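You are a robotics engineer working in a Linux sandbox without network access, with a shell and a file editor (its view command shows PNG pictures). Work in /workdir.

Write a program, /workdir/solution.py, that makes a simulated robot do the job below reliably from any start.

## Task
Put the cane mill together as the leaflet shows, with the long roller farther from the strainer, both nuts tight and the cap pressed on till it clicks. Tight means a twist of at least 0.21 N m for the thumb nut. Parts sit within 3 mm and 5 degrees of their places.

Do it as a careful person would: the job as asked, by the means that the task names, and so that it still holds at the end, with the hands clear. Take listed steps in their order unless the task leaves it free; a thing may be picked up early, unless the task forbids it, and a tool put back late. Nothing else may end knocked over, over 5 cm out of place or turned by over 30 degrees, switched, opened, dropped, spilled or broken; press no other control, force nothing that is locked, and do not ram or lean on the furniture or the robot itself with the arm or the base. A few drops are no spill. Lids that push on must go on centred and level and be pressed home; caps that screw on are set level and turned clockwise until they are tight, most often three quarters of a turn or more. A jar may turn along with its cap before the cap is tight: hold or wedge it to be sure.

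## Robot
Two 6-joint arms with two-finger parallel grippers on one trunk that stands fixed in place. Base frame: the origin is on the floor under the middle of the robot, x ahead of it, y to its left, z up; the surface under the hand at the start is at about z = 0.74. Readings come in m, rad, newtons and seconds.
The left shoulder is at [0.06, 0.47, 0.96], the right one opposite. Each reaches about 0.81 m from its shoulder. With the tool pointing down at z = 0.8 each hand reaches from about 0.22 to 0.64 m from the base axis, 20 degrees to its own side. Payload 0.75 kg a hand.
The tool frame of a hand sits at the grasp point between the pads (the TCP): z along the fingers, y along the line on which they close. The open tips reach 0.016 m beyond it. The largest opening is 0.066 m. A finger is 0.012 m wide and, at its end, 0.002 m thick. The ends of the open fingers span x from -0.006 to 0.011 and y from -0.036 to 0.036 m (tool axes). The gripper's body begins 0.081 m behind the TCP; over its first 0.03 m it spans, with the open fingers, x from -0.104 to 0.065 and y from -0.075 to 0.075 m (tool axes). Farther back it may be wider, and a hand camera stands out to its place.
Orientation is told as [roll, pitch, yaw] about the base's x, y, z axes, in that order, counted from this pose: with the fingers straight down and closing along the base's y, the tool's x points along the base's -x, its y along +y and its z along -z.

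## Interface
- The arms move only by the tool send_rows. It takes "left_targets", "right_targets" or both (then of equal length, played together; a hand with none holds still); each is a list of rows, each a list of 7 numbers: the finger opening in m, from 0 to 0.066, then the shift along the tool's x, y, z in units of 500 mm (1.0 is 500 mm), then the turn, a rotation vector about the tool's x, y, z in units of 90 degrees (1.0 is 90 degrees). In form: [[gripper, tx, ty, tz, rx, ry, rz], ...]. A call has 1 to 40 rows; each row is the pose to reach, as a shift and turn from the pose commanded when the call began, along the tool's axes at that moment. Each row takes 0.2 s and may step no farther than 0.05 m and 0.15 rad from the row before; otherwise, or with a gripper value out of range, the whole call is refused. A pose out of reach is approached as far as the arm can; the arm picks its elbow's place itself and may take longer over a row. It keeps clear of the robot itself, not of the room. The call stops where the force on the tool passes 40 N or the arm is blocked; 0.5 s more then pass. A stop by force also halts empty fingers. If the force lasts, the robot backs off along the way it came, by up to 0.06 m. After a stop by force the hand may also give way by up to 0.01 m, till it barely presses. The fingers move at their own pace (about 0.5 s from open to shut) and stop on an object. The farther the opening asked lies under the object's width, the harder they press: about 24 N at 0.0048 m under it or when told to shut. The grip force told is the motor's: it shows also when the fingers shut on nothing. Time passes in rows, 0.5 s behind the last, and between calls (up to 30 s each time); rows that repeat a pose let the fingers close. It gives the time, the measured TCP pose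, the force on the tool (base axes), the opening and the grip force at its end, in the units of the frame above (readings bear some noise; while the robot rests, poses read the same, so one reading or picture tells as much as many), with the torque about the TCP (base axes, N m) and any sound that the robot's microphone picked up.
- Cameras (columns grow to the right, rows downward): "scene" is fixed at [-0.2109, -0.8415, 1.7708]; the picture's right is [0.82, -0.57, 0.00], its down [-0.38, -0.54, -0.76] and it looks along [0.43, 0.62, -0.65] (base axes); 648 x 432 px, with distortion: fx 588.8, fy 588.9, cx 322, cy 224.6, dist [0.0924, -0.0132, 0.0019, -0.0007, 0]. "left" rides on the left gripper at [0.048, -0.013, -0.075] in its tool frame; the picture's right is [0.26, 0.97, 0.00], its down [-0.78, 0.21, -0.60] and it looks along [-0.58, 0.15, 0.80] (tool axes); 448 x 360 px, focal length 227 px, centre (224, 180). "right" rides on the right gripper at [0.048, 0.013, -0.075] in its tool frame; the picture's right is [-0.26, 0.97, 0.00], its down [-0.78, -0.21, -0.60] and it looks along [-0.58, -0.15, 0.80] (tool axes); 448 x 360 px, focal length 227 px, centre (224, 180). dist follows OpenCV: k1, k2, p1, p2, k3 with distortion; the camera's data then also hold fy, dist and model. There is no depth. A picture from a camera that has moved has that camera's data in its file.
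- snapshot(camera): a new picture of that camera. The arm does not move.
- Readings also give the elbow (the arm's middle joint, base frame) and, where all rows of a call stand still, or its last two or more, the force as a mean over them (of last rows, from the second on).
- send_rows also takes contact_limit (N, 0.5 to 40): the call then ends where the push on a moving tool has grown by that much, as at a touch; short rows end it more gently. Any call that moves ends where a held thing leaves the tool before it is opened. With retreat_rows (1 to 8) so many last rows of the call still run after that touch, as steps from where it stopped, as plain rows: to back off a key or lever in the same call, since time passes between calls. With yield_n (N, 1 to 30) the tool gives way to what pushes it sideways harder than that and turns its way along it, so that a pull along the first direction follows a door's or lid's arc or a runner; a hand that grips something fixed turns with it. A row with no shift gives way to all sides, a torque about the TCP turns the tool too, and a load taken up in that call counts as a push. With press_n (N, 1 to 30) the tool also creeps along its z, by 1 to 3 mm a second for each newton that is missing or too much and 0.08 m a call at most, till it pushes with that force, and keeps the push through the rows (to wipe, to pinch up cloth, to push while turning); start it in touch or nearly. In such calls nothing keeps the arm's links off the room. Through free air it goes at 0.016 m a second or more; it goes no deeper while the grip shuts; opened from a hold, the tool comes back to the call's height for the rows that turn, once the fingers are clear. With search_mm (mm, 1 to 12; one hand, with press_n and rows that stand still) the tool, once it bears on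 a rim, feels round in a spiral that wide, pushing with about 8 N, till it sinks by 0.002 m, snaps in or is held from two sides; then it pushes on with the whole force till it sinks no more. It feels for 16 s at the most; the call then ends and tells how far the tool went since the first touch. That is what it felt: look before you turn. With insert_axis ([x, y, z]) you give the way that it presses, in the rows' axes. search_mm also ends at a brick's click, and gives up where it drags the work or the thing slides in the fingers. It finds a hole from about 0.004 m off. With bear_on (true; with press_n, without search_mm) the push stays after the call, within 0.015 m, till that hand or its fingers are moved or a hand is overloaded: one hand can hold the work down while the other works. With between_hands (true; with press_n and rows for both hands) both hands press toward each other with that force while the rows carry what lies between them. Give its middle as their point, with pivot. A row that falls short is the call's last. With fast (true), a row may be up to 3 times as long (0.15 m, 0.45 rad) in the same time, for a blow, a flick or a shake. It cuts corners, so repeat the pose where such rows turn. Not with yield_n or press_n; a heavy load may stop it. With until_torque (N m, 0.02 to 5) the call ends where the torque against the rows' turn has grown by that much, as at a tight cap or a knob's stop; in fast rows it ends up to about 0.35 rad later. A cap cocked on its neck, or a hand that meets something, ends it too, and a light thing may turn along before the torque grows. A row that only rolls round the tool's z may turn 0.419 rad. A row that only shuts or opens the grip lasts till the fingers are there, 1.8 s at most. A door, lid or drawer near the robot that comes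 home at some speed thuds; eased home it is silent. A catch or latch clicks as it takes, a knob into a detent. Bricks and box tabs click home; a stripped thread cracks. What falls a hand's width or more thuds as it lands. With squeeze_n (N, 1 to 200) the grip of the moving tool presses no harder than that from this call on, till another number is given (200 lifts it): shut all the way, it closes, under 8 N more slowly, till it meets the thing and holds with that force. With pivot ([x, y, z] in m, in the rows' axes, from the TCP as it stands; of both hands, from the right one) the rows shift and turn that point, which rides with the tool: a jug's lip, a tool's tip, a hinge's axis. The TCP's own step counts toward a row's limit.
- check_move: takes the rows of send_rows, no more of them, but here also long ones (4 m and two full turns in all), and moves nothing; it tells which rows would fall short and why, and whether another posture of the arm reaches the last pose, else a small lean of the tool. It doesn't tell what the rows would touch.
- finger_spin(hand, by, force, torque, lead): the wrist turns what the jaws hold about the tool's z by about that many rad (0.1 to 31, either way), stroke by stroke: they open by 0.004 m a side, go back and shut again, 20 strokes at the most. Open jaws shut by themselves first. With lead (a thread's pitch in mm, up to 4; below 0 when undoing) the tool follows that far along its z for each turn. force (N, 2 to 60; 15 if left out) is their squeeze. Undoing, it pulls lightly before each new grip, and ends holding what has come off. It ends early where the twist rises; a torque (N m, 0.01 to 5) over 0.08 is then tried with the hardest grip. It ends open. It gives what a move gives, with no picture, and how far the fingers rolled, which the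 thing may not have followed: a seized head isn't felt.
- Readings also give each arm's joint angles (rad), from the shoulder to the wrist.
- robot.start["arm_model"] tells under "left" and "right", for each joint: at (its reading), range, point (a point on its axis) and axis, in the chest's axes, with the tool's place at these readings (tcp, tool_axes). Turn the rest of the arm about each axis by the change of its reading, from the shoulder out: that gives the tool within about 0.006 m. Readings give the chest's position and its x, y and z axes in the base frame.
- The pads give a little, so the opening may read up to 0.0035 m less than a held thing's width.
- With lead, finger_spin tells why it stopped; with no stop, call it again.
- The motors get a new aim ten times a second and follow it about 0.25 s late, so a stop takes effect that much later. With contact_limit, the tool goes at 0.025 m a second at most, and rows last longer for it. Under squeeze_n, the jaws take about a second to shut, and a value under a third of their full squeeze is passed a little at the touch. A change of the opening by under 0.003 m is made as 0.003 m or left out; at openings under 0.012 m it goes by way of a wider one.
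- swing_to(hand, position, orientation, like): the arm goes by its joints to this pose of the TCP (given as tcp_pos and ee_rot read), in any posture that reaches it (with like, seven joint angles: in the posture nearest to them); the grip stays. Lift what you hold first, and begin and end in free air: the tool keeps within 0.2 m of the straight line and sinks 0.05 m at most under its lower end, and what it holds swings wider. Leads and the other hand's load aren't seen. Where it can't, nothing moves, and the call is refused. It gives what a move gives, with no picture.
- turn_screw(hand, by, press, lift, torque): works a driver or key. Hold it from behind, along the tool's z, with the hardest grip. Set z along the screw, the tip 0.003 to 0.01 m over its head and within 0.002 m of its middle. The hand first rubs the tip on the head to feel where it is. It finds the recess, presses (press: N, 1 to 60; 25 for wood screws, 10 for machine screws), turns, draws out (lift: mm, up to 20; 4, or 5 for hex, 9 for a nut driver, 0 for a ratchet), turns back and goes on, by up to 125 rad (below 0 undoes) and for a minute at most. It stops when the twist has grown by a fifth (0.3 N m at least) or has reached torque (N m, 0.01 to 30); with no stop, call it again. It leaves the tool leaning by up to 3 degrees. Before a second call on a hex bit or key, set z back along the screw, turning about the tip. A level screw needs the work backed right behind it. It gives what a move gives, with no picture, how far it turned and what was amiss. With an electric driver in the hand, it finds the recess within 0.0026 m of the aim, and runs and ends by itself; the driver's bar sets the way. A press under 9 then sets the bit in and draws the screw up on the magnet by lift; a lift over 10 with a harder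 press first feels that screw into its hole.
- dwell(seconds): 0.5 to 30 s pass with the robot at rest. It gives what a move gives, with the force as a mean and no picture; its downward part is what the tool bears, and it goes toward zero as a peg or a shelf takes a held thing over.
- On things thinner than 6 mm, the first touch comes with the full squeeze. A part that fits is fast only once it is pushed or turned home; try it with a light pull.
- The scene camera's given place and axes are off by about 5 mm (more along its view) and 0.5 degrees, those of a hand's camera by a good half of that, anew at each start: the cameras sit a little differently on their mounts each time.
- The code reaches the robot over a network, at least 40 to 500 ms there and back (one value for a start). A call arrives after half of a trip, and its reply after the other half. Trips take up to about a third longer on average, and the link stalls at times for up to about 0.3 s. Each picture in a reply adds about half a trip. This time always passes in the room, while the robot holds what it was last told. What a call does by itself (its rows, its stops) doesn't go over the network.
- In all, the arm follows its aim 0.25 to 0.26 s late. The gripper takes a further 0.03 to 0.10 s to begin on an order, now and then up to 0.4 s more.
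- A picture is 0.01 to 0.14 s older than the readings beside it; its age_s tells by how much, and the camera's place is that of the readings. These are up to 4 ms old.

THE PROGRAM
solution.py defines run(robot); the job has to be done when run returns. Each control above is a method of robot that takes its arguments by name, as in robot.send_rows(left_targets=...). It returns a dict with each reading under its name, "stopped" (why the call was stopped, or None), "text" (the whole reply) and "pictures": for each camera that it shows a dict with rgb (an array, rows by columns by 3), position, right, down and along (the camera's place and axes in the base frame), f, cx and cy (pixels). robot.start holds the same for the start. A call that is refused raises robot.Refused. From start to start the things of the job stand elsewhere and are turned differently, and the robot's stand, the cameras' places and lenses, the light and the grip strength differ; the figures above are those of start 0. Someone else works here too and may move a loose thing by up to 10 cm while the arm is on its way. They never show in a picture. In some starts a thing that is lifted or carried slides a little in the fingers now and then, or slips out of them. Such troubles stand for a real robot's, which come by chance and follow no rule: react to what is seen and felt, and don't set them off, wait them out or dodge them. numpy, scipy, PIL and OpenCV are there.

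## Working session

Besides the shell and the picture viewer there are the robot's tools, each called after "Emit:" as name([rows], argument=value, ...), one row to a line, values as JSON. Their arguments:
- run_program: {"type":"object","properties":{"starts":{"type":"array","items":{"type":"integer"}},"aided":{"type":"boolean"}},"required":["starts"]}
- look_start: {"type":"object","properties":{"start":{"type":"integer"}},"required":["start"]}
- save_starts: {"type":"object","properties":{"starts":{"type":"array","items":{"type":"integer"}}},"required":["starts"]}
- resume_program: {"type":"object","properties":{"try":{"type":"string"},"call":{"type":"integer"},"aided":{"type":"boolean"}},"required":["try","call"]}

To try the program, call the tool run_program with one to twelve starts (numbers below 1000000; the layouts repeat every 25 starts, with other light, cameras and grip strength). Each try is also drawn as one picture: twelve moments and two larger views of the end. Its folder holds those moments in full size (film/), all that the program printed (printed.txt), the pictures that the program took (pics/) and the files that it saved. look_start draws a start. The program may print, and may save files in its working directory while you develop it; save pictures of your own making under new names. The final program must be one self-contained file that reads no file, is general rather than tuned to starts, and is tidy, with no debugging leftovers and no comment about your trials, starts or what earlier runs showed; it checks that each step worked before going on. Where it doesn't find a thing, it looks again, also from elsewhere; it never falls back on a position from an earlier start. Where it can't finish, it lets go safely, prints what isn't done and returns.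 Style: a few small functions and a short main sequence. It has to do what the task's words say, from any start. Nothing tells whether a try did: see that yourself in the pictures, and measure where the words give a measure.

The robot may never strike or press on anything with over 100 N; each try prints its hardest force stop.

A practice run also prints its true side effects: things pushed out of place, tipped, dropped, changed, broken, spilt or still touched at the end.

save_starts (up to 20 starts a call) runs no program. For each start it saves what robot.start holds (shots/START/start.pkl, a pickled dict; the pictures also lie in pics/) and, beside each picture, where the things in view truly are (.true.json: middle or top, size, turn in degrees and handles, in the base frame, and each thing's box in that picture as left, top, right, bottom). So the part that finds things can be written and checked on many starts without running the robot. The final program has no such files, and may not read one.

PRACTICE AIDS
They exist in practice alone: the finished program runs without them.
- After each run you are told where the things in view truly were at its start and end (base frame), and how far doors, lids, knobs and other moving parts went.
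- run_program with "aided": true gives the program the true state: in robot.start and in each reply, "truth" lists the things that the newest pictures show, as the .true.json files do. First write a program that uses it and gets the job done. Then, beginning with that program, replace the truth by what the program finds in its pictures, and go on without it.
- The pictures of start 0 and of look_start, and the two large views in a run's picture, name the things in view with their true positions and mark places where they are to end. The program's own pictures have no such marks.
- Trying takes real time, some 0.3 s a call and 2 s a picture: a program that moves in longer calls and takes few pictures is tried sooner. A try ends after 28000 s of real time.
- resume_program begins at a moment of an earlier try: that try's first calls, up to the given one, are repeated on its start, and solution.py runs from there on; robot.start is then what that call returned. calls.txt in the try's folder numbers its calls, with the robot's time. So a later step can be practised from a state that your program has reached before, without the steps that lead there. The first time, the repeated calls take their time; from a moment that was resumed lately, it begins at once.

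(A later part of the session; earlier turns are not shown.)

```bash
cd /workdir; cat src/i_cell.py src/l_survey.py
```

```text
# ---------------------------------------------------------------- the work place

class Seat:
    """A part's place in the mill, the heights over it at which the part may catch, the height to let go at (mm),
    and the roller whose shaft it goes over."""

    def __init__(self, kind, place, gates, drop=3.5, shaft=None):
        self.kind, self.place, self.gates, self.drop = kind, pose(np.array(place) * MM), np.array(gates) * MM, drop * MM
        self.rise, self.shaft = self.gates[0] + 0.012, shaft


SEATS = ([Seat("bush", (0, y, 47), [11], 9) for y in (SEAT_Y, -SEAT_Y)] + [Seat("strainer", (-46.2, -71.9, 31.7), [12])]
         + [Seat(SHORT, (0, -SEAT_Y, 50.3), [16.5]), Seat(LONG, (0, SEAT_Y, 50.3), [16.5])]
         + [Seat("guide", (-51, 0, 43.6), [15]), Seat("bridge", (0, 0, 136), [70, 25])]
         + [Seat("bush", (0, SEAT_Y, 135.9), [70, 59], 15, LONG), Seat("bush", (0, -SEAT_Y, 135.9), [42], 15, SHORT)]
         + [Seat("nut", (0, y, 146.6), [14], 10) for y in (POST_Y, -POST_Y)]
         + [Seat("gear", (0, SEAT_Y, 156), [49.5, 39], 5, LONG), Seat("gear", (0, -SEAT_Y, 156), [21.6], 5.5, SHORT)]
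         + [Seat("crank", (0, SEAT_Y, 178), [27.5, 17], 5.5, LONG), Seat("cap", (0, SEAT_Y, 195), [10.5], 7, LONG)])
KEYED, THREAD = ("gear", "crank"), 7.5 * MM


class Part:
    """A part as it was last seen or left, with how sure its turn is. A nut's height is the thread that it has yet to run down."""

    def __init__(self, kind, T, tumbled=False):
        self.kind, self.pose, self.tumbled, self.seat, self.sureness, self.height = kind, T, tumbled, None, 0.0, THREAD

    @property
    def shape(self):
        return SHAPES[self.kind].at(self.pose)


def lookalikes(kind, T, tumbled=False):
    """The poses that a part may truly have when it seems from afar to have this one."""
    twists = {"gear": np.arange(-45, 45, 7.5), "nut": (0, -12, 12), LONG: range(-45, 45, 15), SHORT: range(-45, 45, 15)}.get(kind, (0,))
    poses = [T @ pose(yaw=np.radians(twist)) for twist in twists]
    poses += [T @ pose(rotation=about(1, droop)) for droop in (0.07, 0.14) if kind == "crank"]
    flipped = pose(UP * edge_points(SHAPES[kind])[:, 2].max(), about(0, np.pi))
    return poses + [twisted @ flipped for twisted in poses if tumbled and kind in ("bush", "nut", "cap", "gear")]


class Cell:
    """The two arms and what is known of the things on the table."""

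    def __init__(self, robot):
        self.arms = [Arm(robot, side) for side in ("left", "right")]
        self.busy, self.hold = self.arms[1], None
        self.mill, self.first_place, self.table, self.area, self.parts, self.fixtures = None, None, None, None, [], []
        self.setbacks, self.dice, self.tumbled = 0, np.random.default_rng(0), set()

    def whim(self):
        """A chance share in a choice's score, so that a way that fails is not tried over and over."""
        return self.dice.uniform(0, 0.12 * self.setbacks)

    def loose(self, kind):
        return [part for part in self.parts if part.kind == kind and not part.seat]

    def seated(self, kind):
        return [part for part in self.parts if part.kind == kind and part.seat]

    def occupant(self, seat):
        return next((part for part in self.parts if part.seat is seat), None)

    def lose(self, part):
        """Forgets a part that has fallen from the fingers or from its seat, and may lie any way up."""
        self.parts.remove(part)
        self.tumbled.add(part.kind)

    def missing(self):
        return list((collections.Counter(seat.kind for seat in SEATS) - collections.Counter(part.kind for part in self.parts)).elements())

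    def on_mill(self, part):
        return np.all(np.abs(apply(inverse(self.mill), part.pose[:3, 3])[:2] - TRAY.mean(0) * MM) < np.ptp(TRAY, axis=0) * MM / 2)

    def shapes(self, without=None):
        return [UNKNOWN if self.mill is None else BASE.at(self.mill)] + [part.shape for part in self.parts if part is not without]

    def terrain(self, without=None, besides=()):
        return Terrain([STAND, *besides] + self.fixtures + self.shapes(without))

    def assembly(self, without=None):
        """The mill as far as it is built, in its own frame."""
        return sum((part.shape.at(inverse(self.mill)) for part in self.parts if part.seat and part is not without), BASE)

    def goals(self, seat):
        """The poses in which a part fits a seat."""
        T = self.mill @ seat.place
        for shaft in self.seated(seat.shaft):
            T[:3, :3] = shaft.pose[:3, :3]
        return spins(T, 4) if seat.kind in KEYED else turns_of(seat.kind, T, 2 * HEADINGS)

    def spots(self, part, tilt):
        """Poses in which a part, so tilted, would lie on the table and clear of the other things."""
        balls = load_balls(SHAPES[part.kind])
        attitudes = [about(2, 2 * np.pi * k / HEADINGS) @ about(1, side) for side in {tilt, -tilt} for k in range(HEADINGS)]
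        points = [balls[:, :3] @ R.T for R in attitudes]
        places = np.stack(np.meshgrid(*(np.arange(low, high, 0.045) for low, high in zip(*self.area))), -1).reshape(-1, 2)
        terrain, spots = self.terrain(part), []
        for R, body in zip(attitudes, points):
            middle = (body.min(0) + body.max(0)) / 2
            free = terrain.gaps(np.c_[places, np.full(len(places), TABLE_Z + 0.02)][:, None] + (body - middle)[::3] * [1, 1, 0]).min(1) > 0.0199
            spots += [pose([*place - middle[:2], TABLE_Z - body[:, 2].min()], R) for place in places[free]]
        return np.array(spots)

    def travel(self, arm, T, terrain, load=None, rungs=RUNGS[1:]):
        """Rises, crosses over and comes down to a tool pose, by the way that keeps clearest."""
        risk, across, descent = arm.route(T, terrain, load, rungs)
        if rungs[0]: P(' travel risk %.1f' % risk, len(across), len(descent))  # dbg
        arm.follow(across, pace=0.6 if arm.burden else 0.8 if descent else 0.95)
        if descent or (load is None and arm.opening < OPEN):
            arm.follow(descent, OPEN if load is None else None)

    def park(self, arm):
        self.travel(arm, pose([0.3, arm.shoulder[1] * 0.95, 1.08], aimed(0, 0.2)), self.terrain(), rungs=RUNGS)

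    def use(self, arm):
        if self.busy is not arm:
            self.park(self.busy)
        self.busy = arm

    def sight_mill(self, view, guess, cover=None, doubt=1.0, without=None):
        """Where this arm, in this posture, sees the mill."""
        T, found, count = fit(self.assembly(without), guess, [view], np.repeat([0.003, 0.008], 3) * doubt, cover, search=5 * (doubt > 0.5), reaches=(4, 3, 2))
        note('mill', self.busy, view, 'base', T, found, self); self.found = found  # dbg
        if found < 0.25 and count > 150 and doubt > 0.5:
            raise Setback("the mill is not where it was")
        return T if found > 0.25 and count > 40 else guess

    def sight_part(self, view, part, guesses, doubt, search):
        """Finds a loose part anew from close by, or else forgets it."""
        near = [other.shape for other in self.parts if other is not part and np.linalg.norm(other.pose[:3, 3] - part.pose[:3, 3]) < 0.2]
        sway, terrain = 0.008 if abs(np.cos(tilt_of(part.pose))) > 0.995 else 0.08, self.terrain(part)
        T, found, _ = max((fit(SHAPES[part.kind], guess, [view], [doubt, doubt, 0.004, sway, sway, 8 * doubt], sum(near, BASE.at(self.mill)),
                               search=search, reaches=(6, 4, 3, 2)) for guess in guesses),
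                          key=lambda result: result[1] * terrain.bears(SHAPES[part.kind].at(result[0])) ** 0.5
                          * (1 + 0.04 * result[0][:3, 2] @ part.pose[:3, 2]))
        note('table', self.busy, view, part.kind, T, found, self)  # dbg
        P(' see', mm(difference(T, part.pose)), 'f %.2f' % found)  # dbg
        if found < 0.42 - FAINTNESS.get(part.kind, 0):
            self.parts.remove(part)
            raise Setback(f"the {part.kind} is not where it was")
        part.pose = T

    def sight_turn(self, view, part, seen, cover=Shape()):
        """Measures how a seated roller or gear is turned, weighed against what was seen before. Gives its pose as the arm sees it."""
        place, others = seen @ inverse(self.mill) @ part.pose, self.assembly(part).at(seen) + cover
        period = np.pi / 2 if part.kind in SHAFT_ENDS else np.pi / 6
        T, found, count = max((fit(SHAFT_ENDS.get(part.kind, SHAPES[part.kind]), place @ pose(yaw=yaw), [view],
                                   [0.0007, 0.0007, 0.001, 0.001, 0.001, 0.15], others, search=2, reaches=(3, 2, 2))
                               for yaw in np.arange(-3, 3) * period / 6), key=lambda result: result[1])
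        P('  turn', part.kind, mm(difference(T, place)), 'f %.2f' % found, count, 'yaw %.0f' % np.degrees(yaw_of(T))); truth(part)  # dbg
        note('shaft', self.busy, view, part.kind, T, found, self)  # dbg
        if found < 0.45 or count < 25:
            return place
        turn, weight = yaw_of(inverse(place) @ T), count * (found - 0.4)
        change = wrap(turn, period)
        change *= weight / (weight + part.sureness) if abs(change) < 0.2 else weight > part.sureness
        part.pose, part.sureness = part.pose @ pose(yaw=change), min(0.7 * part.sureness + weight, 20)
        return T @ pose(yaw=change - turn)

    def sight_shafts(self, view, seen):
        for roller in (self.seated(LONG) + self.seated(SHORT)) * len(self.seated("bridge")):
            self.sight_turn(view, roller, seen)


# ---------------------------------------------------------------- taking stock

# Where each hand looks over the table from: its reach (m), its heading toward the middle, its tilt and its spin (degrees).
LOOKOUTS = [(0.27, 12, -5, 0), (0.27, 52, -5, 0), (0.38, 70, 3, 0), (0.38, 44, 3, 0), (0.38, 16, 3, 0), (0.5, 28, 10, 0), (0.5, 54, 14, 0),
            (0.65, 56, 33, 170), (0.65, 34, 33, 170), (0.65, 10, 33, 170)]
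# Views of one place: the distance (m), the heading against the straight way, the least tilt and the spin (rad).
MILL_VIEWS = [(0.3, 0.7, 0.25, 0.5), (0.27, 0, 0.3, 1), (0.26, 0, 0.45, 0), (0.27, 0, 0.3, -1), (0.3, -0.7, 0.25, -0.5), (0.36, 0, 0.6, 0)]
STEEP_VIEWS = [(0.26, 0.9, 0, 0), (0.26, 0, -0.3, 0), (0.26, -0.9, 0, 0), (0.26, -0.2, 0.1, 1.5), (0.26, 0, 0.1, 2.8)]
PLAINEST = ["bridge", "crank", "gear", "bush", "cap", "strainer", SHORT, LONG, "guide", "nut"]


def tour(cell, arm, tools):
    """Takes a picture from each tool pose, keeping above all that may stand on the table."""
    cell.use(arm)
    terrain, shots = Terrain([STAND, UNKNOWN] + cell.fixtures + cell.shapes()), []
    for T in tools:
        with contextlib.suppress(Setback):
            cell.travel(arm, T, terrain, rungs=RUNGS)
        shots.append(arm.snapshot())
    if arm.mount is arm.given_mount:
        find_mount(arm, [picture for picture, _ in shots])
    return [arm.view(*shot) for shot in shots]


def look_round(cell, arm):
    tools, inward, swerve = [], -np.sign(arm.shoulder[1]), cell.dice.uniform(-0.15, 0.15) * (cell.mill is not None or cell.setbacks > 0)
    for reach, *angles in LOOKOUTS:
        heading, tilt, spin = np.radians(angles) * [inward, 1, inward] + [swerve, 0, 0]
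        tools.append(pose(arm.shoulder * [1, 1, 0] + about(2, heading) @ [reach, 0, 1.03], aimed(heading, tilt) @ about(2, spin)))
    return tour(cell, arm, tools)


def look_closely(cell, arm, target, choices):
    terrain, (x, y, _), tools = Terrain([UNKNOWN] + cell.fixtures + cell.shapes()), arm.outward(pose(target)), []
    for distance, heading, tilt, spin in choices:
        axes = aimed(np.full(10, np.arctan2(y, x) + heading), tilt + 0.1 * np.arange(10)) @ about(2, spin)
        options = np.array([pose(target - R @ apply(arm.mount, unit(np.array([0, -0.3, 1])) * distance), R) for R in axes])
        options = raised(options, np.maximum(0.045 - terrain.clearance(options, gripper_balls(OPEN)), 0))
        tools += list(options[arm.ease(arm.backward(options)) > 0.4][:1])
    return tour(cell, arm, tools)


def nearest_arms(cell, place):
    return sorted(cell.arms, key=lambda arm: np.linalg.norm(place - arm.shoulder) - 0.08 * (arm is cell.busy))


def find_bearings(cell):
    """Finds the mill and learns the arms' errors from it. Gives the views taken."""
    rounds = [look_round(cell, arm) for arm in cell.arms]
    mill, found = max(map(find_mill, rounds), key=lambda sight: sight[1])
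    P('mill seen', mm(mill[:2, 3]), mm(yaw_of(mill)), found)  # dbg
    if found < 0.4:
        raise Setback("the mill is nowhere to be seen")
    views = sum(rounds + [look_closely(cell, arm, apply(mill, 0.05 * UP), MILL_VIEWS) for arm in cell.arms[::-1]], [])
    cell.mill = calibrate(cell.arms, views, mill)
    return views


def unexplained(cell, views):
    """The room as the views show it, with all known things faded."""
    volume = Volume(views, max(edge_points(shape)[:, 2].max() for shape in cell.shapes()) - TABLE_Z + 0.02)
    for shape, kind in zip(cell.shapes(), ["base"] + [part.kind for part in cell.parts]):
        volume.explain(shape, PAINT.get(kind, "steel"))
    if cell.table is None:
        cell.fixtures, cell.table = find_fixtures(volume, cell.mill)
    for shape in cell.fixtures + [HANDLE.at(part.pose) for part in cell.parts if part.kind == "crank"]:
        volume.explain(shape, "bronze")
    return volume


def identify(cell, views, seat=None, around=None):
    """Finds the missing parts in the views, first those that stand plainly upright. What is in doubt gets a closer look."""
    volume, rollers = unexplained(cell, views), {LONG, SHORT} <= set(cell.missing())

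    def find(room, kind, fallen, place, radius):
        places = cell.table if place is None else cell.table[np.linalg.norm(cell.table - place[:2], axis=1) < radius]
        hints = [raised(T, height) for height in (0, 0.008) for T in cell.goals(seat)[:1]] if seat and seat.kind == kind else []
        return find_part(room, SHORT if rollers and kind == LONG else kind, cell.terrain(), sum(cell.shapes(), Shape()), places, fallen, hints)

    for fallen, least in ((False, 0.58), (False, 0.48), (True, 0.48), (True, 0.48)):
        for kind in sorted(cell.missing(), key=lambda kind: (fallen and kind not in ROLLERS, PLAINEST.index(kind))):
            T, found = find(volume, kind, fallen, around, 0.22)
            P(' found', kind, fallen, 'f %.2f' % found, mm(T[:3, 3]), round(np.degrees(tilt_of(T))))  # dbg
            if found > (0.3 if fallen else least):
                volume.explain(SHAPES[kind].at(T), PAINT.get(kind, "steel"))
            if fallen and 0.3 < found < 0.6:
                middle = edge_points(SHAPES[kind].at(T)).mean(0)
                closer = unexplained(cell, best_views(views, T, 3) + look_closely(cell, nearest_arms(cell, middle)[0], middle, STEEP_VIEWS))
                T, found = find(closer, kind, True, middle, 0.06)
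                P('  closer', 'f %.2f' % found, mm(T[:3, 3]), round(np.degrees(tilt_of(T))))  # dbg
            if found > least - FAINTNESS.get(kind, 0) * fallen:
                cell.parts.append(Part(kind, T, fallen or kind in cell.tumbled))
    if rollers and len(both := cell.loose(LONG) + cell.loose(SHORT)) == 2:
        long = longest([part.pose for part in both], views, BASE.at(cell.mill))
        both[long].kind, both[1 - long].kind = LONG, SHORT


def survey(cell):
    views = find_bearings(cell)
    cell.first_place = cell.mill[:3, 3]
    identify(cell, views)
    if cell.missing():
        identify(cell, sum((look_round(cell, arm) for arm in cell.arms), views[-12:]))
    places = np.array([part.pose[:2, 3] for part in cell.parts] + [cell.mill[:2, 3]])
    cell.area = np.maximum(places.min(0), [0.25, -0.5]), np.minimum(places.max(0), [0.67, 0.5])


def recheck(cell, views, place):
    """Follows the mill if it has moved, and forgets the loose parts near a place that are no longer there."""
    assembly, doubt = cell.assembly(), [0.004, 0.004, 0.001, 0.002, 0.002, 0.02]
    T, found, count = fit(assembly, cell.mill, best_views(views, cell.mill, 3), doubt, search=8)
    if count > 200 and found < 0.3 and (sight := find_mill(views))[1] > 0.45:
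        T, found, count = fit(assembly, sight[0], best_views(views, sight[0], 3), doubt, search=8)
    P(' recheck mill', mm(difference(T, cell.mill)), 'f %.2f' % found, count)  # dbg
    if count > 400 and found > 0.4 and np.linalg.norm(difference(T, cell.mill) / np.repeat([0.003, 0.02], 3)) > 1:
        change = pose([*T[:2, 3], TABLE_Z], yaw=yaw_of(T)) @ inverse(cell.mill)
        cell.mill = change @ cell.mill
        for part in cell.parts:
            part.pose = change @ part.pose if part.seat else part.pose
    for part in [part for part in cell.parts if not part.seat and np.linalg.norm((part.pose[:3, 3] - place)[:2]) < 0.12]:
        others = sum(cell.shapes(part), Shape())
        _, found, count = fit(SHAPES[part.kind], part.pose, best_views(views, part.pose, 3, others), [0.003] * 3 + [0.02] * 3, others, search=4)
        if count > 60 and found < 0.35:
            P(' gone', part.kind, found)  # dbg
            cell.parts.remove(part)


def look_about(cell, place, seat=None):
    """Brings what is known up to date near a place."""
    views, place = [], np.r_[place[:2], min(cell.terrain().heights(place[None])[0], TABLE_Z + 0.08)]
    for arm in nearest_arms(cell, place):
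        views += look_closely(cell, arm, place, STEEP_VIEWS)
        if len(views) > 2:
            recheck(cell, views, place)
            if cell.missing():
                identify(cell, views, seat, place)
            if not cell.missing():
                return
```

```bash
cd /workdir; cat src/k_hold.py src/m_steps.py
```

```text
# ---------------------------------------------------------------- a part in the fingers

LEEWAY = {"bridge": (0.004, 0.003), "guide": (0.008, 0.008), "gear": (0.008, 0.015), "crank": (0.008, 0.015)}
TIP_CORNERS = np.array([[8.6, 0, 16], [-1.2, 0, 16]]) * MM
STRAIGHT = np.zeros(3)


def grasp_for(plan):
    """The planned grasp, on the part as it was last seen, with the fingertips off the ground."""
    part, period = plan.part, 2 * np.pi / SYMMETRY.get(plan.part.kind, 1000)
    T = part.pose @ pose(yaw=period * np.rint(yaw_of(inverse(part.pose) @ plan.start) / period)) @ plan.tool
    return raised(T, max(0, edge_points(part.shape)[:, 2].min() + 0.0012 - apply(T, TIP_CORNERS)[:, 2].min()))


def take(cell, plan):
    """Comes down on a part, looking twice on the way, and lifts it. Stops short if it lies otherwise than planned."""
    arm, part, planned = plan.arm, plan.part, grasp_for(plan)
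    height = max(0.045, edge_points(part.shape)[:, 2].max() + 0.03 - planned[2, 3])
    while height > 0.03 and arm.ease(arm.backward(raised(planned, height))) < 0.1:
        height -= 0.01
    cell.travel(arm, moved(raised(planned, height), -0.004 * arm.outward(planned)), cell.terrain())
    cell.sight_part(arm.look(), part, lookalikes(part.kind, part.pose, part.tumbled), 0.01, 30)
    if np.linalg.norm(difference(grasp_for(plan), planned) / np.repeat([np.clip(0.015 * plan.ease, 0.003, 0.015), 0.25], 3)) > 1:
        cell.setbacks += 0.25
        return None
    arm.glide(raised(grasp_for(plan), 0.012), plan.grip.opening)
    cell.sight_part(arm.look(), part, [part.pose], 0.003, 6)
    grasp = grasp_for(plan)
    for _ in range(3):
        arm.nudge(grasp)
        if np.linalg.norm(apply(arm.tool, PAD) - apply(grasp, PAD)) < 0.002:
            break
    P(' grasp err', mm(difference(arm.tool, grasp))); truth(part)  # dbg
    arm.grip(0, 4)
    cell.hold = Hold(cell, plan)
    cell.hold.lift()
    return cell.hold


class Hold:
    """A part in the fingers. Its goal is given in the world as this arm sees it."""

    def __init__(self, cell, plan):
        self.cell, self.arm, self.part, self.grip, self.meant = cell, plan.arm, plan.part, plan.grip, plan.goal @ plan.tool
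        self.pose, self.goal = inverse(self.arm.tool) @ self.part.pose, self.part.pose

    @property
    def shape(self):
        return SHAPES[self.part.kind].at(self.pose)

    @property
    def error(self):
        return difference(self.arm.tool @ self.pose, self.goal)

    @property
    def firm(self):
        return self.arm.opening == 0 and max(self.grip.width - 0.004, 0.001) < self.arm.width < self.grip.width + 0.004

    def check(self):
        if not self.firm:
            raise Setback(f"the {self.part.kind} is not in the fingers")

    def tool_for(self, height):
        return raised(self.goal, height) @ inverse(self.pose)

    def look(self):
        """Takes a picture and finds in it how the part now sits in the fingers."""
        self.check()
        view, shape = self.arm.look(), SHAPES[self.part.kind]
        camera, view.camera = view.camera, self.arm.mount
        T, found, _ = fit(shape, self.pose, [view], [0.002, 0.0015, 0.002, 0.02, 0.04, 0.02], search=5, reaches=(4, 3, 2))
        if found < 0.55:
            swings = [pose(PAD, about(1, angle)) @ pose(-PAD) @ self.pose for angle in np.arange(-0.48, 0.5, 0.08)]
            wide = max((fit(shape, guess, [view], [0.004, 0.001, 0.004, 0.02, 0.06, 0.02], search=12, reaches=(6, 4, 3, 2)) for guess in swings),
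                       key=lambda result: result[1])
            P('  wide %.2f -> %.2f' % (found, wide[1]))  # dbg
            T, found, _ = wide if wide[1] > found + 0.05 else (T, found, _)
        d = difference(T, self.pose)  # dbg
        if found < .55 or np.abs(d[:3]).max() > .001 or np.abs(d[3:]).max() > .02: P(' hand', mm(d), 'f %.2f' % found, 'w', mm(self.arm.width))  # dbg
        note('hand', self.arm, view, self.part.kind, T, found, self.cell)  # dbg
        self.pose, view.camera = T, camera
        return view

    def lift(self):
        """Lifts the part; if the shoulder does not bring it up, it counts as heavier and the elbow lifts it."""
        self.check()
        self.arm.burden, low = WEIGHTS.get(self.part.kind, 0.0), self.arm.tool[2, 3]
        P(' lift moment %.1f' % self.arm.moment(self.arm.q + self.arm.misreading(self.arm.q), self.arm.burden))  # dbg
        self.arm.follow(self.arm.column(self.arm.q)[1:3])
        if self.arm.tool[2, 3] < low + RUNG:
            self.arm.burden += 2.5
            self.arm.follow(self.arm.column(self.arm.q)[1:3])
        self.look()

    def choose_goal(self, goals, seat=None):
        """Takes the goal that suits the way the part is held, as near as can be to the one meant. Tells whether any does."""
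        arm, tools, (drop, rise, hover) = self.arm, goals @ inverse(self.pose), heights_at(seat)
        q = np.nan_to_num(arm.backward(raised(tools, hover)) - arm.misreading(arm.q))
        merit = merits(arm, self.cell.terrain(self.part), raised(tools, drop), self.grip.opening, rise - drop, 1.5)
        merit = np.minimum(merit, (q[:, 1] - arm.steepest) / 0.04 + 0.3)
        best = np.argmax(np.minimum(merit, 0.6) - np.linalg.norm((tools - self.meant) * [0.4, 0.4, 0.4, 1], axis=(1, 2)))
        P(' goal merit %.2f' % merit[best])  # dbg
        self.goal = goals[best]
        return merit[best] > -0.2

    def hover(self, height):
        """Carries the part to over its goal, at least this high, and as high as it takes to keep well clear."""
        arm, terrain, balls = self.arm, self.cell.terrain(self.part), np.r_[gripper_balls(self.arm.width), load_balls(self.shape)]
        heights = height + np.arange(0, 0.1, 0.004)
        tools = np.array([self.tool_for(h) for h in heights])
        T = tools[np.argmax(np.minimum(terrain.clearance(tools, balls), 0.02) - 0.05 * heights + np.minimum(arm.ease(arm.backward(tools)), 0))]
        self.cell.travel(arm, moved(T, -0.004 * arm.outward(T)), terrain, self.shape)

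    def step(self, height, probe=STRAIGHT, free=True):
        """Brings the part to a height over its goal, shifted and turned by the probe."""
        T = moved(raised(self.goal, height), [*probe[:2], 0], probe[2] * UP) @ inverse(self.pose)
        self.arm.nudge(T, self.pose[:3, 3], LEEWAY.get(self.part.kind, (0.008, 0.05)), free=free)

    def centre(self, height, probe, tries):
        """Comes down to a height in ever shorter steps, till the part is right over its goal."""
        log = []  # dbg
        for count in range(tries):
            error = self.error
            off = np.linalg.norm(error[:2] - probe[:2]) + abs(error[5] - probe[2]) * {"bridge": 0.09, "gear": 0.01, "crank": 0.01}.get(self.part.kind, 0)
            if off < 0.0006 + 0.0001 * count and height - 0.0015 < error[2] < height + 0.002:
                break
            self.step(max(height, 0.6 * height + 0.4 * error[2] - 0.0005), probe)
            log.append(mm(self.error[:3]).tolist())  # dbg
        P(' centre', log, mm(self.error[3:]))  # dbg

    def sink(self, height, probe=STRAIGHT):
        """Lowers the part to a height, with a wiggle if it catches. Tells whether it got there."""
        self.step(height - 0.0025, probe, free=False)
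        log = [mm(self.error[:3]).tolist()]  # dbg
        for size in (0.0012, 0.0022):
            if self.error[2] > height:
                self.arm.wiggle(size, self.pose[:3, 3])
                log.append(mm(self.error[:3]).tolist())  # dbg
        P(' sink', mm(height), log, mm(self.error[3:]))  # dbg
        self.check()
        return self.error[2] <= height

    def release(self):
        self.arm.grip(self.grip.opening - 0.002)
        self.arm.burden, self.cell.hold = 0.0, None
        self.arm.relax()
        self.arm.follow(self.arm.column(self.arm.q)[1:3])

    def put_down(self, spots=()):
        """Sets the part down on one of these spots, or else wherever there is room, upright if it can, or where it was taken."""
        arm = self.arm
        choices = (spots, self.cell.spots(self.part, 0), self.part.pose[None], self.cell.spots(self.part, np.pi / 2))
        if not any(len(goals) and self.choose_goal(goals) for goals in choices):
            self.goal = self.part.pose
        self.cell.travel(arm, arm.true_pose(arm.column(arm.readings_for(self.tool_for(0)))[1]), self.cell.terrain(self.part), self.shape)
        self.look()
        arm.glide(self.tool_for(0.006))
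        arm.glide(self.tool_for(-0.0015), step=0.003, free=False)
        P(' put down', mm(self.goal[:3, 3]), mm(self.error))  # dbg
        self.part.pose = moved(self.goal, [*self.error[:2], 0])
        self.release()
        if 0.5 < tilt_of(self.goal) < 2.6:
            self.cell.lose(self.part)
            look_about(self.cell, self.goal[:3, 3])


# ---------------------------------------------------------------- putting parts in their seats

# Shifts to try where a part catches, with a turn in units of what each kind can bear.
PROBES = np.c_[np.r_[[[0, 0]] * 2, 1.3 * polygon(5)[[0, 2, 4, 1, 3]], 2.6 * polygon(7, 0.4)[[0, 3, 6, 2, 5, 1, 4]]] * MM,
               [0, 0, 1, -1, 0, 2, -2, 0, 1, -1, 0, 1, -1, 0]]
PROBE_TURNS = {"bridge": 0.005, "guide": 0.015, "gear": 0.06, "crank": 0.06}
# What is pressed home: the height of its top, the fingers' opening and their sways (mm), and the forces to try (N).
PRESSES = {"bush": (19, 21, (9, -2, 6), (13, 14, 16, 18)), "crank": (15.7, 19, (5, -2, 3), (12, 14, 16, 18)),
           "gear": (21.8, 19, (5, -2, 3), (8, 10, 12)), "cap": (16.5, 3, (), (13, 16, 19, 22, 25))}


class Insertion:
    """Brings a held part into its seat, by where the hand's camera sees the mill."""

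    def __init__(self, hold, seat, seen):
        self.hold, self.cell, self.seat, self.seen = hold, hold.cell, seat, seen
        if not hold.choose_goal(self.cell.goals(seat), seat):
            raise Setback(f"the {seat.kind} cannot be set in as it is held")
        self.place, self.probes = inverse(self.cell.mill) @ hold.goal, PROBES * [1, 1, PROBE_TURNS.get(seat.kind, 0)]
        hold.goal = self.seen @ self.place

    def look(self):
        hold = self.hold
        view = hold.look()
        cover = hold.shape.at(hold.arm.tool)
        self.seen = self.cell.sight_mill(view, self.seen, cover, 0.05 if self.seat.kind == "bridge" else 1)
        hold.goal = self.seen @ self.place
        if self.seat.shaft:
            shaft = self.cell.sight_turn(view, self.cell.seated(self.seat.shaft)[0], self.seen, cover)
            self.place = self.place @ pose(yaw=wrap(yaw_of(inverse(hold.goal) @ shaft), np.pi / 2) * (self.seat.kind in KEYED))
            hold.goal = self.seen @ self.place
            hold.goal[:2, 3] = apply(shaft, [0, 0, 0.13])[:2]
        P(' mill', mm(difference(self.seen, self.cell.mill))[:3], 'f %.2f' % self.cell.found, 'ERR', mm(self.hold.error))  # dbg

    def approach(self):
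        hold, gate = self.hold, self.seat.gates[0]
        hold.hover(gate + 0.012)
        self.look()
        if hold.error[2] > gate + 0.035:
            hold.step(hold.error[2] - 0.008)
        hold.step(min(hold.error[2] - 0.002, gate + 0.009))
        self.look()

    def thread(self, gate):
        """Gets the part past a height at which it may catch. Gives the probe that did it."""
        hold, depth = self.hold, max(gate - 0.003, self.seat.drop)
        for count, probe in enumerate(self.probes):
            if count:
                hold.arm.relax()
                hold.step(gate + 0.005, probe)
                self.look()
            hold.centre(gate + 0.002, probe, 4 if gate == self.seat.gates[0] else 3)
            truth(hold.part, hold.goal)  # dbg
            if np.linalg.norm(hold.error[:2]) > 0.012 or np.linalg.norm(hold.error[3:5]) > 0.25:
                break
            if hold.sink(depth, probe) and hold.look() and hold.error[2] < depth + 0.0015:
                return probe
        hold.step(self.seat.rise)
        raise Setback(f"the {self.seat.kind} does not go in")

    def mesh(self, other):
        """Turns the held gear, and its roller with it, till its teeth stand over the other gear's gaps."""
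        hold, roller = self.hold, self.cell.seated(self.seat.shaft)[0]
        hold.sink(0.016)
        self.cell.sight_turn(hold.look(), other, self.seen, hold.shape.at(hold.arm.tool))
        turn = wrap(np.pi / 12 - yaw_of(inverse(self.cell.mill) @ other.pose) - yaw_of(self.place), np.pi / 6)
        P(' mesh %.1f' % np.degrees(turn))  # dbg
        self.place, roller.pose = self.place @ pose(yaw=turn), roller.pose @ pose(yaw=turn)
        hold.arm.relax()
        for share in (0.5, 1):
            hold.step(0.013, share * (turn + np.clip(turn, -0.05, 0.05)) * UP)
        hold.goal = hold.goal @ pose(yaw=turn)

    def lower(self, probe):
        """Takes the part down the rest of the way."""
        hold, drop = self.hold, self.seat.drop
        for height in np.linspace(hold.error[2], drop, 1 + int(np.ceil(max(hold.error[2] - drop, 0) / 0.009)))[1:]:
            if not any(hold.sink(height, probe + extra) or hold.error[2] < drop + 0.0015 for extra in self.probes[1:8]):
                hold.step(self.seat.rise)
                raise Setback(f"the {self.seat.kind} does not go down")

    def run(self):
        hold, seat = self.hold, self.seat
        self.approach()
        probe = [self.thread(gate) for gate in seat.gates][-1] * [1, 1, 0]
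        for other in self.cell.seated("gear") if seat.kind == "gear" else ():
            self.mesh(other)
        self.lower(probe)
        if seat.kind == "cap":
            for arm in self.cell.arms:
                arm.clicked = False
            hold.arm.lean(8, hold.pose[:3, 3])
            P(' cap', mm(hold.error)); truth(hold.part, hold.goal)  # dbg
        hold.part.pose, hold.part.seat = self.cell.mill @ self.place, seat
        hold.release()


def inspect(cell, arm, part):
    """A seated part's place and its pose, as the hand's camera sees them. A part that is not there is forgotten."""
    view = arm.look()
    seen = cell.sight_mill(view, cell.mill, part.shape, without=part)
    place, others = seen @ inverse(cell.mill) @ part.pose, cell.assembly(part).at(seen)
    guesses = [raised(T, height) for height in (0, 0.006, 0.012) for T in lookalikes(part.kind, place, part.tumbled)]
    T, found, _ = max((fit(SHAPES[part.kind], guess, [view], [0.0007, 0.0007, 0.003, 0.03, 0.03, 0.1], others, search=4) for guess in guesses),
                      key=lambda result: result[1])
    note('placed', arm, view, part.kind, T, found, cell)  # dbg
    P(' placed', mm(difference(T, place)), 'f %.2f %.2f' % (cell.found, found)); truth(part)  # dbg
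    if found < 0.38:
        cell.lose(part)
        raise Setback(f"the {part.kind} is not in its seat")
    if T[2, 2] < 0:
        part.pose, part.seat = part.pose @ inverse(place) @ T, None
        raise Setback(f"the {part.kind} is upside down")
    if part.kind not in ("bridge", "guide"):
        part.pose = part.pose @ pose(yaw=yaw_of(inverse(place) @ T))
    cell.sight_shafts(view, seen)
    return place, T


def lowest_corner(axes):
    """The point of the fingertips that meets a level face first."""
    weights = np.exp(-(TIP_CORNERS - TIP_CORNERS.mean(0)) @ axes[2] / 0.001)
    return weights @ TIP_CORNERS / weights.sum()


def stand_over(cell, part):
    """Brings a hand over a seated part, from where its fingertips can come down on the part's top. Gives that arm."""
    top, opening, *_ = PRESSES.get(part.kind, (edge_points(SHAPES[part.kind])[:, 2].max() / MM, 30))
    heading, tilt = (angles.ravel() for angles in np.meshgrid(np.arange(HEADINGS) * 2 * np.pi / HEADINGS, np.radians([20, 28, 33, 38, 43, 48])))
    tools = np.array([pose(apply(part.pose, top * MM * UP) - axes @ lowest_corner(axes), axes) for axes in aimed(heading, tilt)])
    terrain, choices = cell.terrain(part, [HANDLE.at(part.pose)] * (part.kind == "crank")), []
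    for arm in cell.arms:
        q = np.nan_to_num(arm.backward(tools))
        scores = np.minimum(merits(arm, terrain, tools, opening * MM + 0.004, 0.035), 0.5) - 0.8 * np.abs(tilt - 0.5) - 0.1 * np.abs(q[:, 3])
        scores += 0.2 * (arm is cell.busy) - 0.03 * np.abs(q - arm.q).sum(1) + cell.whim() * cell.dice.random(len(q))
        choices.append((scores.max(), arm, tools[scores.argmax()]))
    _, arm, T = max(choices, key=lambda choice: choice[0])
    P(' stand over', arm.side, '%.2f tilt %.0f' % (_, np.degrees(np.pi - tilt_of(T))))  # dbg
    cell.use(arm)
    cell.travel(arm, moved(raised(T, 0.035), -0.004 * arm.outward(T)), cell.terrain())
    return arm


def press(arm, T, kind, force):
    """Sets the fingertips down on a part in this pose, toward its high side, leans on it and rises again."""
    (top, opening, sways, _), axes = PRESSES[kind], arm.tool[:3, :3]
    ahead = unit(np.cross(axes[:, 1], UP))
    ahead *= np.sign(ahead @ arm.outward(T))
    point, tip = apply(T, top * MM * UP) + ahead * np.clip(-0.08 * T[:3, 2] @ ahead, -0.005, 0.005) * bool(sways), lowest_corner(axes)
    tool = pose(point - axes @ tip, axes)
    arm.glide(raised(tool, 0.012), max(opening * MM, 0.034 * bool(sways)))
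    arm.nudge(raised(tool, 0.006), tip, opening=opening * MM)
    arm.nudge(raised(tool, 0.002), tip)
    arm.nudge(raised(tool, -0.002), tip)
    err = lambda A: mm((apply(A, tip) - point) @ np.c_[ahead, np.cross(UP, ahead), UP]); before = err(arm.tool)  # dbg
    arm.lean(force, tip, [ahead * sway * MM for sway in sways])
    P(' leant', before, err(arm.tool))  # dbg
    arm.glide(raised(arm.tool, 0.01))
    arm.glide(raised(tool, 0.035), OPEN)


def press_home(cell, part):
    """Presses a part till it is down, or the cap till it clicks, a little harder each time."""
    arm, droop = stand_over(cell, part), 0.06 * (part.kind == "crank")
    for count, force in enumerate(PRESSES[part.kind][3] + (0,)):
        place, T = inspect(cell, arm, part)
        flat = count and (T - place)[2, 3] < 0.0026 + 0.0003 * count and tilt_of(inverse(place) @ T) < 0.026 + 0.007 * count + droop
        if any(hand.clicked for hand in cell.arms) if part.kind == "cap" else flat:
            return
        if force:
            press(arm, T, part.kind, force)
    raise Setback(f"the {part.kind} does not go home")


def check_seated(cell, part):
    """Makes sure that a part has come down in its seat; if not, it counts as loose again."""
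    arm = cell.busy if cell.setbacks == 0 else stand_over(cell, part)
    for _ in range(2):
        place, T = inspect(cell, arm, part)
        if (T - place)[2, 3] < 0.003:
            return
        arm = stand_over(cell, part)
    if part.kind in PRESSES and (T - place)[2, 3] < 0.008 and cell.setbacks < 2:
        return press_home(cell, part)
    part.pose, part.seat = part.pose @ inverse(place) @ T, None
    raise Setback(f"the {part.kind} sits too high")
```

```bash
cd /workdir; cat src/j_find.py; cat dev/aid.py | head -80; cat dev/x21.py
```

```text
# ---------------------------------------------------------------- finding things in many pictures at once

# Means and spreads of lightness, red over green, yellow over blue (logarithms against the table's) and of roughness.
COLOURS = {"table": [(-0.05, 0.005, 0.015, 0.1), (0.1, 0.025, 0.04, 0.2)],
           "steel": [(-0.4, -0.025, -0.05, 0.5), (0.3, 0.035, 0.075, 0.35)],
           "black": [(-1.5, -0.05, -0.12, 0.6), (0.4, 0.04, 0.06, 0.4)],
           "green": [(-0.9, -0.65, -0.11, 0.5), (0.4, 0.2, 0.07, 0.5)],
           "red": [(-0.75, 1.0, 0.45, 0.5), (0.35, 0.3, 0.17, 0.5)],
           "bronze": [(-0.6, 0.22, 0.55, 0.5), (0.5, 0.12, 0.22, 0.5)]}
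PAINT = {"bridge": "green", "crank": "green", "gear": "black", "nut": "black", "bush": "bronze", "cap": "red"}
COMPACT = ("bush", "strainer", "nut", "gear", "cap")
LOOKS_ALIKE = {"guide": 2 * np.pi, "crank": 2 * np.pi, "bridge": np.pi, "gear": np.pi / 2}
OVERHEAD = View({"rgb": np.zeros((480, 480, 3), np.uint8), "f": 1000, "cx": 240, "cy": 240}, pose(UP, np.diag([1, -1, -1])))


def traits(view):
    """Each pixel's share in the colours and the way its edge would run if level, weighted by how steeply it looks down."""
    flat = np.float32((np.stack(np.meshgrid(*map(np.arange, view.mask.shape[::-1])), -1) - view.centre) / view.focal)
    rays = np.float32(np.dstack([flat, np.ones(view.mask.shape)]) @ view.camera[:3, :3].T)
    weight = np.maximum(-unit(rays)[..., 2], 0) ** 4 * ~view.mask / (view.eye[2] - TABLE_Z) ** 2
    ground = view.eye + rays * (TABLE_Z - view.eye[2]) / np.minimum(rays[..., 2:], -1e-3)
    rgb = cv2.GaussianBlur(view.rgb.astype(np.float32), (0, 0), 0.6) + 4
    dx, dy = (slope * SLOPE_UNIT for slope in view.slopes)
    energy = np.sum(dx * dx + dy * dy, -1)
    rough = cv2.GaussianBlur(energy / (energy + 0.04 ** 2), (0, 0), 1.5)
    samples = rgb[(weight > 0) & (rough < 0.3) & (np.abs(ground[..., 0] - 0.5) < 0.2) & (np.abs(ground[..., 1]) < 0.48)]
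    if len(samples) < 3000:
        samples, weight = rgb.reshape(-1, 3), 0 * weight
    warmth = samples[:, 0] - samples[:, 2]
    tints = np.log(rgb / np.median(samples[warmth >= np.median(warmth)], 0)) @ [[1 / 3, 1, 0.5], [1 / 3, -1, 0.5], [1 / 3, 0, -1]]
    shares = np.dstack([(1 + np.sum(((np.dstack([tints, rough]) - mean) / spread) ** 2, -1) / 6) ** -5 / np.prod(spread)
                        for mean, spread in COLOURS.values()])
    right, down, along = view.camera[0, :3] + 1j * view.camera[1, :3]
    doubled = np.sum((dx * (right - flat[..., :1] * along) + dy * (down - flat[..., 1:] * along)) ** 2, -1)
    doubled *= energy / (energy + 0.07 ** 2) / (np.abs(doubled) + 1e-12)
    layers = np.concatenate([shares / shares.sum(-1, keepdims=True), np.dstack([doubled.real, doubled.imag, np.ones_like(weight)])], -1, dtype=np.float32)
    return cv2.pyrDown(layers * np.float32(500 * np.minimum(weight, 60))[..., None]).astype(np.int16)


def inner_points(shape, count):
    """Points spread through a shape's solids."""
    corners = edge_points(shape)
    points = np.random.default_rng(0).uniform(corners.min(0), corners.max(0), (30 * count, 3))
    inside = np.any(np.all(np.c_[points, np.ones(len(points))] @ shape.solids.transpose(0, 2, 1) < -0.0005, 2), 0)
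    return points[inside][:count]


def attitudes(shape, tilts, sides=1, period=2 * np.pi):
    """Rotations in families: a shape tilted (degrees) to so many sides, each with the yaws to try; on end they repeat by the period."""
    radius = np.linalg.norm(np.ptp(edge_points(shape), axis=0)) / 2
    return [(about(1, np.radians(tilt)) @ about(2, 2 * np.pi * side / sides), np.arange(0, 2 * np.pi if tilt % 180 else period, 0.01 / radius))
            for tilt in tilts for side in range(sides if tilt % 180 else 1)]


class Volume:
    """What the views agree on, at each point of the room over the table."""
    CELL, CORNER, SIZE = np.array([3, 3, 4]) * MM, np.array([0.13, -0.66, TABLE_Z]), (240, 440)

    def __init__(self, views, height):
        self.views, images = views, [traits(view) for view in views]
        self.layers = np.zeros((len(COLOURS) + 2, *self.SIZE, int(height / self.CELL[2]) + 1), np.int8)
        for level in range(self.layers.shape[-1]):
            total = np.zeros((*self.SIZE, len(self.layers) + 1), np.float32)
            for view, image in zip(views, images):
                plane = np.c_[[0, self.CELL[1], 0], [self.CELL[0], 0, 0], self.CORNER + level * self.CELL * UP - view.eye]
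                matrix = np.diag([0.5, 0.5, 1]) @ view.lens @ view.camera[:3, :3].T @ plane
                total += cv2.warpPerspective(image, matrix, self.SIZE[::-1], flags=cv2.INTER_LINEAR | cv2.WARP_INVERSE_MAP)
            self.layers[..., level] = np.moveaxis(100 * total[..., :-1] / (total[..., -1:] + 150), -1, 0)
        bare = cv2.morphologyEx((self.layers[0, ..., 0] > 50).astype(np.uint8), cv2.MORPH_OPEN, np.ones((9, 9), np.uint8))
        border = max(cv2.findContours(bare, cv2.RETR_EXTERNAL, cv2.CHAIN_APPROX_SIMPLE)[0], key=cv2.contourArea)
        self.table = np.argwhere(cv2.fillConvexPoly(np.zeros_like(bare), cv2.convexHull(border), 1)) * self.CELL[:2] + self.CORNER[:2]

    def read(self, layer, places, offsets):
        """A layer's values (0 to 1) at each offset (columns) from each place (rows)."""
        cells, steps = (np.rint(points / self.CELL).astype(np.int32) for points in (places - self.CORNER, offsets))
        _, _, width, height = self.layers.shape
        columns = ((cells[:, 0] * width + cells[:, 1]) * height)[:, None] + (steps[:, 0] * width + steps[:, 1]) * height
        return np.take(self.layers[layer], columns + np.clip(cells[:, 2:] + steps[:, 2], 0, height - 1), mode="clip") * np.float32(0.01)

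    def explain(self, shape, colour):
        """Fades a colour around a thing that accounts for it."""
        corners = np.rint((edge_points(shape) - self.CORNER) / self.CELL).astype(np.int32)[:, 1::-1]
        area = cv2.fillConvexPoly(np.zeros(self.SIZE, np.uint8), cv2.convexHull(corners.copy()), 1)
        self.layers[list(COLOURS).index(colour), cv2.dilate(area, np.ones((7, 7), np.uint8)) > 0] //= 3

    def search(self, shape, colour, families, terrain, count, places):
        """The likeliest poses, best first, of a shape that rests on the terrain."""
        layer, body = list(COLOURS).index(colour), inner_points(shape, 40)
        middle, hull, found = body.mean(0), load_balls(shape)[:, :3], []
        places = np.c_[places, terrain.heights(places)]
        paint = self.read(layer, places, np.outer(np.arange(4, 40, 8) * MM, UP)).max(1)
        coarse = np.all(np.rint((places - self.CORNER) / self.CELL)[:, :2] % 2 == 0, 1)
        places = places[(paint > 0.25) & (coarse | (len(families) == 1))]
        for tilted, yaws in families:
            feet = (hull - middle) @ tilted.T
            feet = feet[np.argsort(feet[:, 2])][::1 + len(feet) // 80]
            T = pose(-tilted @ middle - feet[0] * UP, tilted)
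            edges, normals, _ = outline(shape.at(T), OVERHEAD, spacing=4)
            edges, normals = edges[::1 + len(edges) // 70], normals[::1 + len(edges) // 70] @ [1, -1j]
            for R in about(2, yaws):
                at = np.c_[places[:, :2], terrain.rest(places, (feet - feet[0] * UP) @ R.T)]
                paint = self.read(layer, at, apply(T, body) @ R.T).mean(1)
                at, paint = at[paint > 0.2], paint[paint > 0.2]
                doubled = (normals * (R[0, 0] + 1j * R[1, 0])) ** 2 / len(edges)
                scores = paint * (0.15 * paint + self.read(-2, at, edges @ R.T) @ doubled.real + self.read(-1, at, edges @ R.T) @ doubled.imag)
                found += [(scores[i], pose(at[i], R) @ T) for i in peaks(at, scores, count)]
        ends = np.array([apply(T, [hull.min(0), hull.max(0)]).ravel() for _, T in found])
        return [found[i] for i in peaks(ends, np.array([score for score, _ in found]), count, 0.03)]


def best_views(views, T, count, others=Shape()):
    """The views that show most of a place, from nearest and steepest."""
    points = T[:3, 3] + np.r_[np.c_[0.025 * polygon(6), np.zeros(6)], [0.03 * UP]]

    def worth(view):
        sight = view.eye - T[:3, 3]
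        shown = view.shows(view.project(points)) & ~hidden(others.solids, view.eye, points)
        return shown.mean() ** 2 * (sight @ view.camera[:3, 2] < 0) * sight[2] / (sight @ sight)
    return sorted(views, key=worth)[-count:]


def find_mill(views):
    """Where one arm's views show the mill, and how well it fits there."""
    volume = Volume(views, 0.06)
    guesses = volume.search(BASE, "steel", attitudes(BASE, [0]), Terrain([]), 8, volume.table[::3])
    fits = [fit(BASE, T, [view], [0.01] * 3 + [0.05] * 3, search=15, reaches=(8, 6, 4, 2))
            for _, T in guesses for view in best_views(views, T, 2)]
    T, found, _ = max(fits, key=lambda result: result[1] * min(result[2], 150), default=(pose(), 0, 0))
    return pose([*T[:2, 3], TABLE_Z], yaw=yaw_of(T)), found


def find_fixtures(volume, mill):
    """The leaflet, which stands behind the mill, and the rollers' holder."""
    ground, fixtures = Terrain([BASE.at(mill)]), []
    behind = volume.table[volume.table[:, 0] > mill[0, 3] + 0.1]
    for score, T in volume.search(LEAFLET_FOOT, "steel", [(np.eye(3), np.arange(-0.6, 0.6, 0.03))], ground, 1, behind):
        fixtures += [LEAFLET.at(T)] * int(score > 0.12)
    free = volume.table[Terrain(fixtures).heights(volume.table) < TABLE_Z + 0.001]
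    for score, T in volume.search(HOLDER, "bronze", attitudes(HOLDER, [0], period=np.pi), ground, 1, free):
        fixtures += [HOLDER.at(T)] * int(score > 0.25)
    return fixtures, free


HINT_SWAY = 0.03
TUMBLES = [about(2, yaw) @ about(1, tilt) for tilt, count in ((0, 1), (1, 6), (np.pi / 2, 10), (2.1, 6), (np.pi, 1))
           for yaw in np.arange(count) * 2 * np.pi / count]


def find_part(volume, kind, terrain, others, places, fallen, hints=()):
    """Where a part of this kind shows best, upright or also fallen, and how well it fits there."""
    middle = inner_points(SHAPES[kind], 40).mean(0)
    shape, sides = SHAPES[kind].at(pose(-middle)), 4 if kind in ("guide", "bridge", "crank") else 1

    def match(score, guess, sway):
        views = best_views(volume.views, guess, 5, others)
        T, found, count = fit(shape, guess, views, [0.006, 0.006, 0.003, sway, sway, 0.15], others, search=4, reaches=(4, 3, 2))
        sights = [unit(view.eye - T[:3, 3]) for view in views if len(outline(shape.at(T), view, others)[0]) >= 8]
        parallax = np.ptp(sights, axis=0).max() if sights else 0
        found *= min(1, count / 60, 0.3 + 2.5 * parallax) * (1 if sway == HINT_SWAY else terrain.bears(shape.at(T)))
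        return found * score ** 0.25 * (1 - sway), score, T, found

    matches = [(0, 0, pose(), 0)] + [match(0.3, T @ pose(middle), HINT_SWAY) for T in hints]
    for tilts, sway, count in [([0], 0.01, 6), (range(60, 121, 10) if kind in ROLLERS else range(15, 181, 15), 0.15, 14)][:1 + fallen]:
        families = attitudes(shape, tilts, sides, LOOKS_ALIKE.get(kind, 0.01))
        matches += [match(score, T, sway) for score, T in volume.search(shape, PAINT.get(kind, "steel"), families, terrain, count, places)]
    if fallen and kind in COMPACT:
        merits, scores, poses, _ = map(np.array, zip(*matches))
        for best, R in itertools.product(peaks(poses[:, :3, 3], merits, 3), TUMBLES):
            height = terrain.rest(poses[[best], :3, 3], load_balls(shape)[:, :3] @ R.T)[0]
            matches.append(match(scores[best], pose([*poses[best, :2, 3], height], R), 0.15))
    find_part.matches = [(m[0], m[2] @ pose(-middle), m[3]) for m in matches]  # dbg
    *_, T, found = max(matches, key=lambda result: result[0])
    return T @ pose(-middle), found


def longest(rollers, views, others):
    """Which of these rollers' poses shows the long one's shaft best."""
    end = loft(square(5.1), [(1, 128), (1, 144.7)]) + PIN
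    return np.argmax([fit(end, T, best_views(views, T @ pose(0.13 * UP), 5, others), [0.002] * 3 + [0.01, 0.01, 0.3], others, search=2)[1]
                      for T in rollers])
def note(what, arm, v, kind, T, f, c):
    ROBOT.views.append(dict(what=what, call=getattr(v, 'call', ROBOT.n), side=arm.side, q=v.q, camera=v.camera, mount=arm.mount, errors=arm.errors, width=arm.width, kind=kind, T=T, f=f,
                            placed=[(p.kind, inverse(c.mill) @ p.pose) for p in c.parts if p.seat]))
def truth(part, near=None):
    T = [t for t in ROBOT.truth if NAMES.get(t['name']) == part.kind]
    if T:
        t = min(T, key=lambda t: np.linalg.norm(t['centre'] - (part.pose if near is None else near)[:3, 3])); P('  TRUTH', t['centre'], t['yaw'], t.get('tilt'), t['foot_top_z'])
class TimeUp(Exception): pass
def job(robot, minutes, setbacks=4, last=len(SEATS)):
    global MOST_SETBACKS, advance
    MOST_SETBACKS = setbacks; t0 = time.time(); st = resumed(); cell, first = (st['cell'], st['k']) if st else (Cell(robot), 0); plain = advance
    def advance(cell, seat):
        if time.time() - t0 > 60 * minutes or os.path.exists('/workdir/dev/stop'): raise TimeUp
        if cell.area is not None: checkpoint('%d real %.0f' % (SEATS.index(seat), time.time() - t0), cell=cell, k=SEATS.index(seat)); robot.save()
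        return plain(cell, seat)
    try:
        for k in range(first, last):
            if not fill(cell, SEATS[k]): print('FAILED', k, SEATS[k].kind); break
        else: print('ALL DONE')
    except TimeUp: print('time up at', k)
    withdraw(cell)
def experiment(r): job(r, 105, 5)
```

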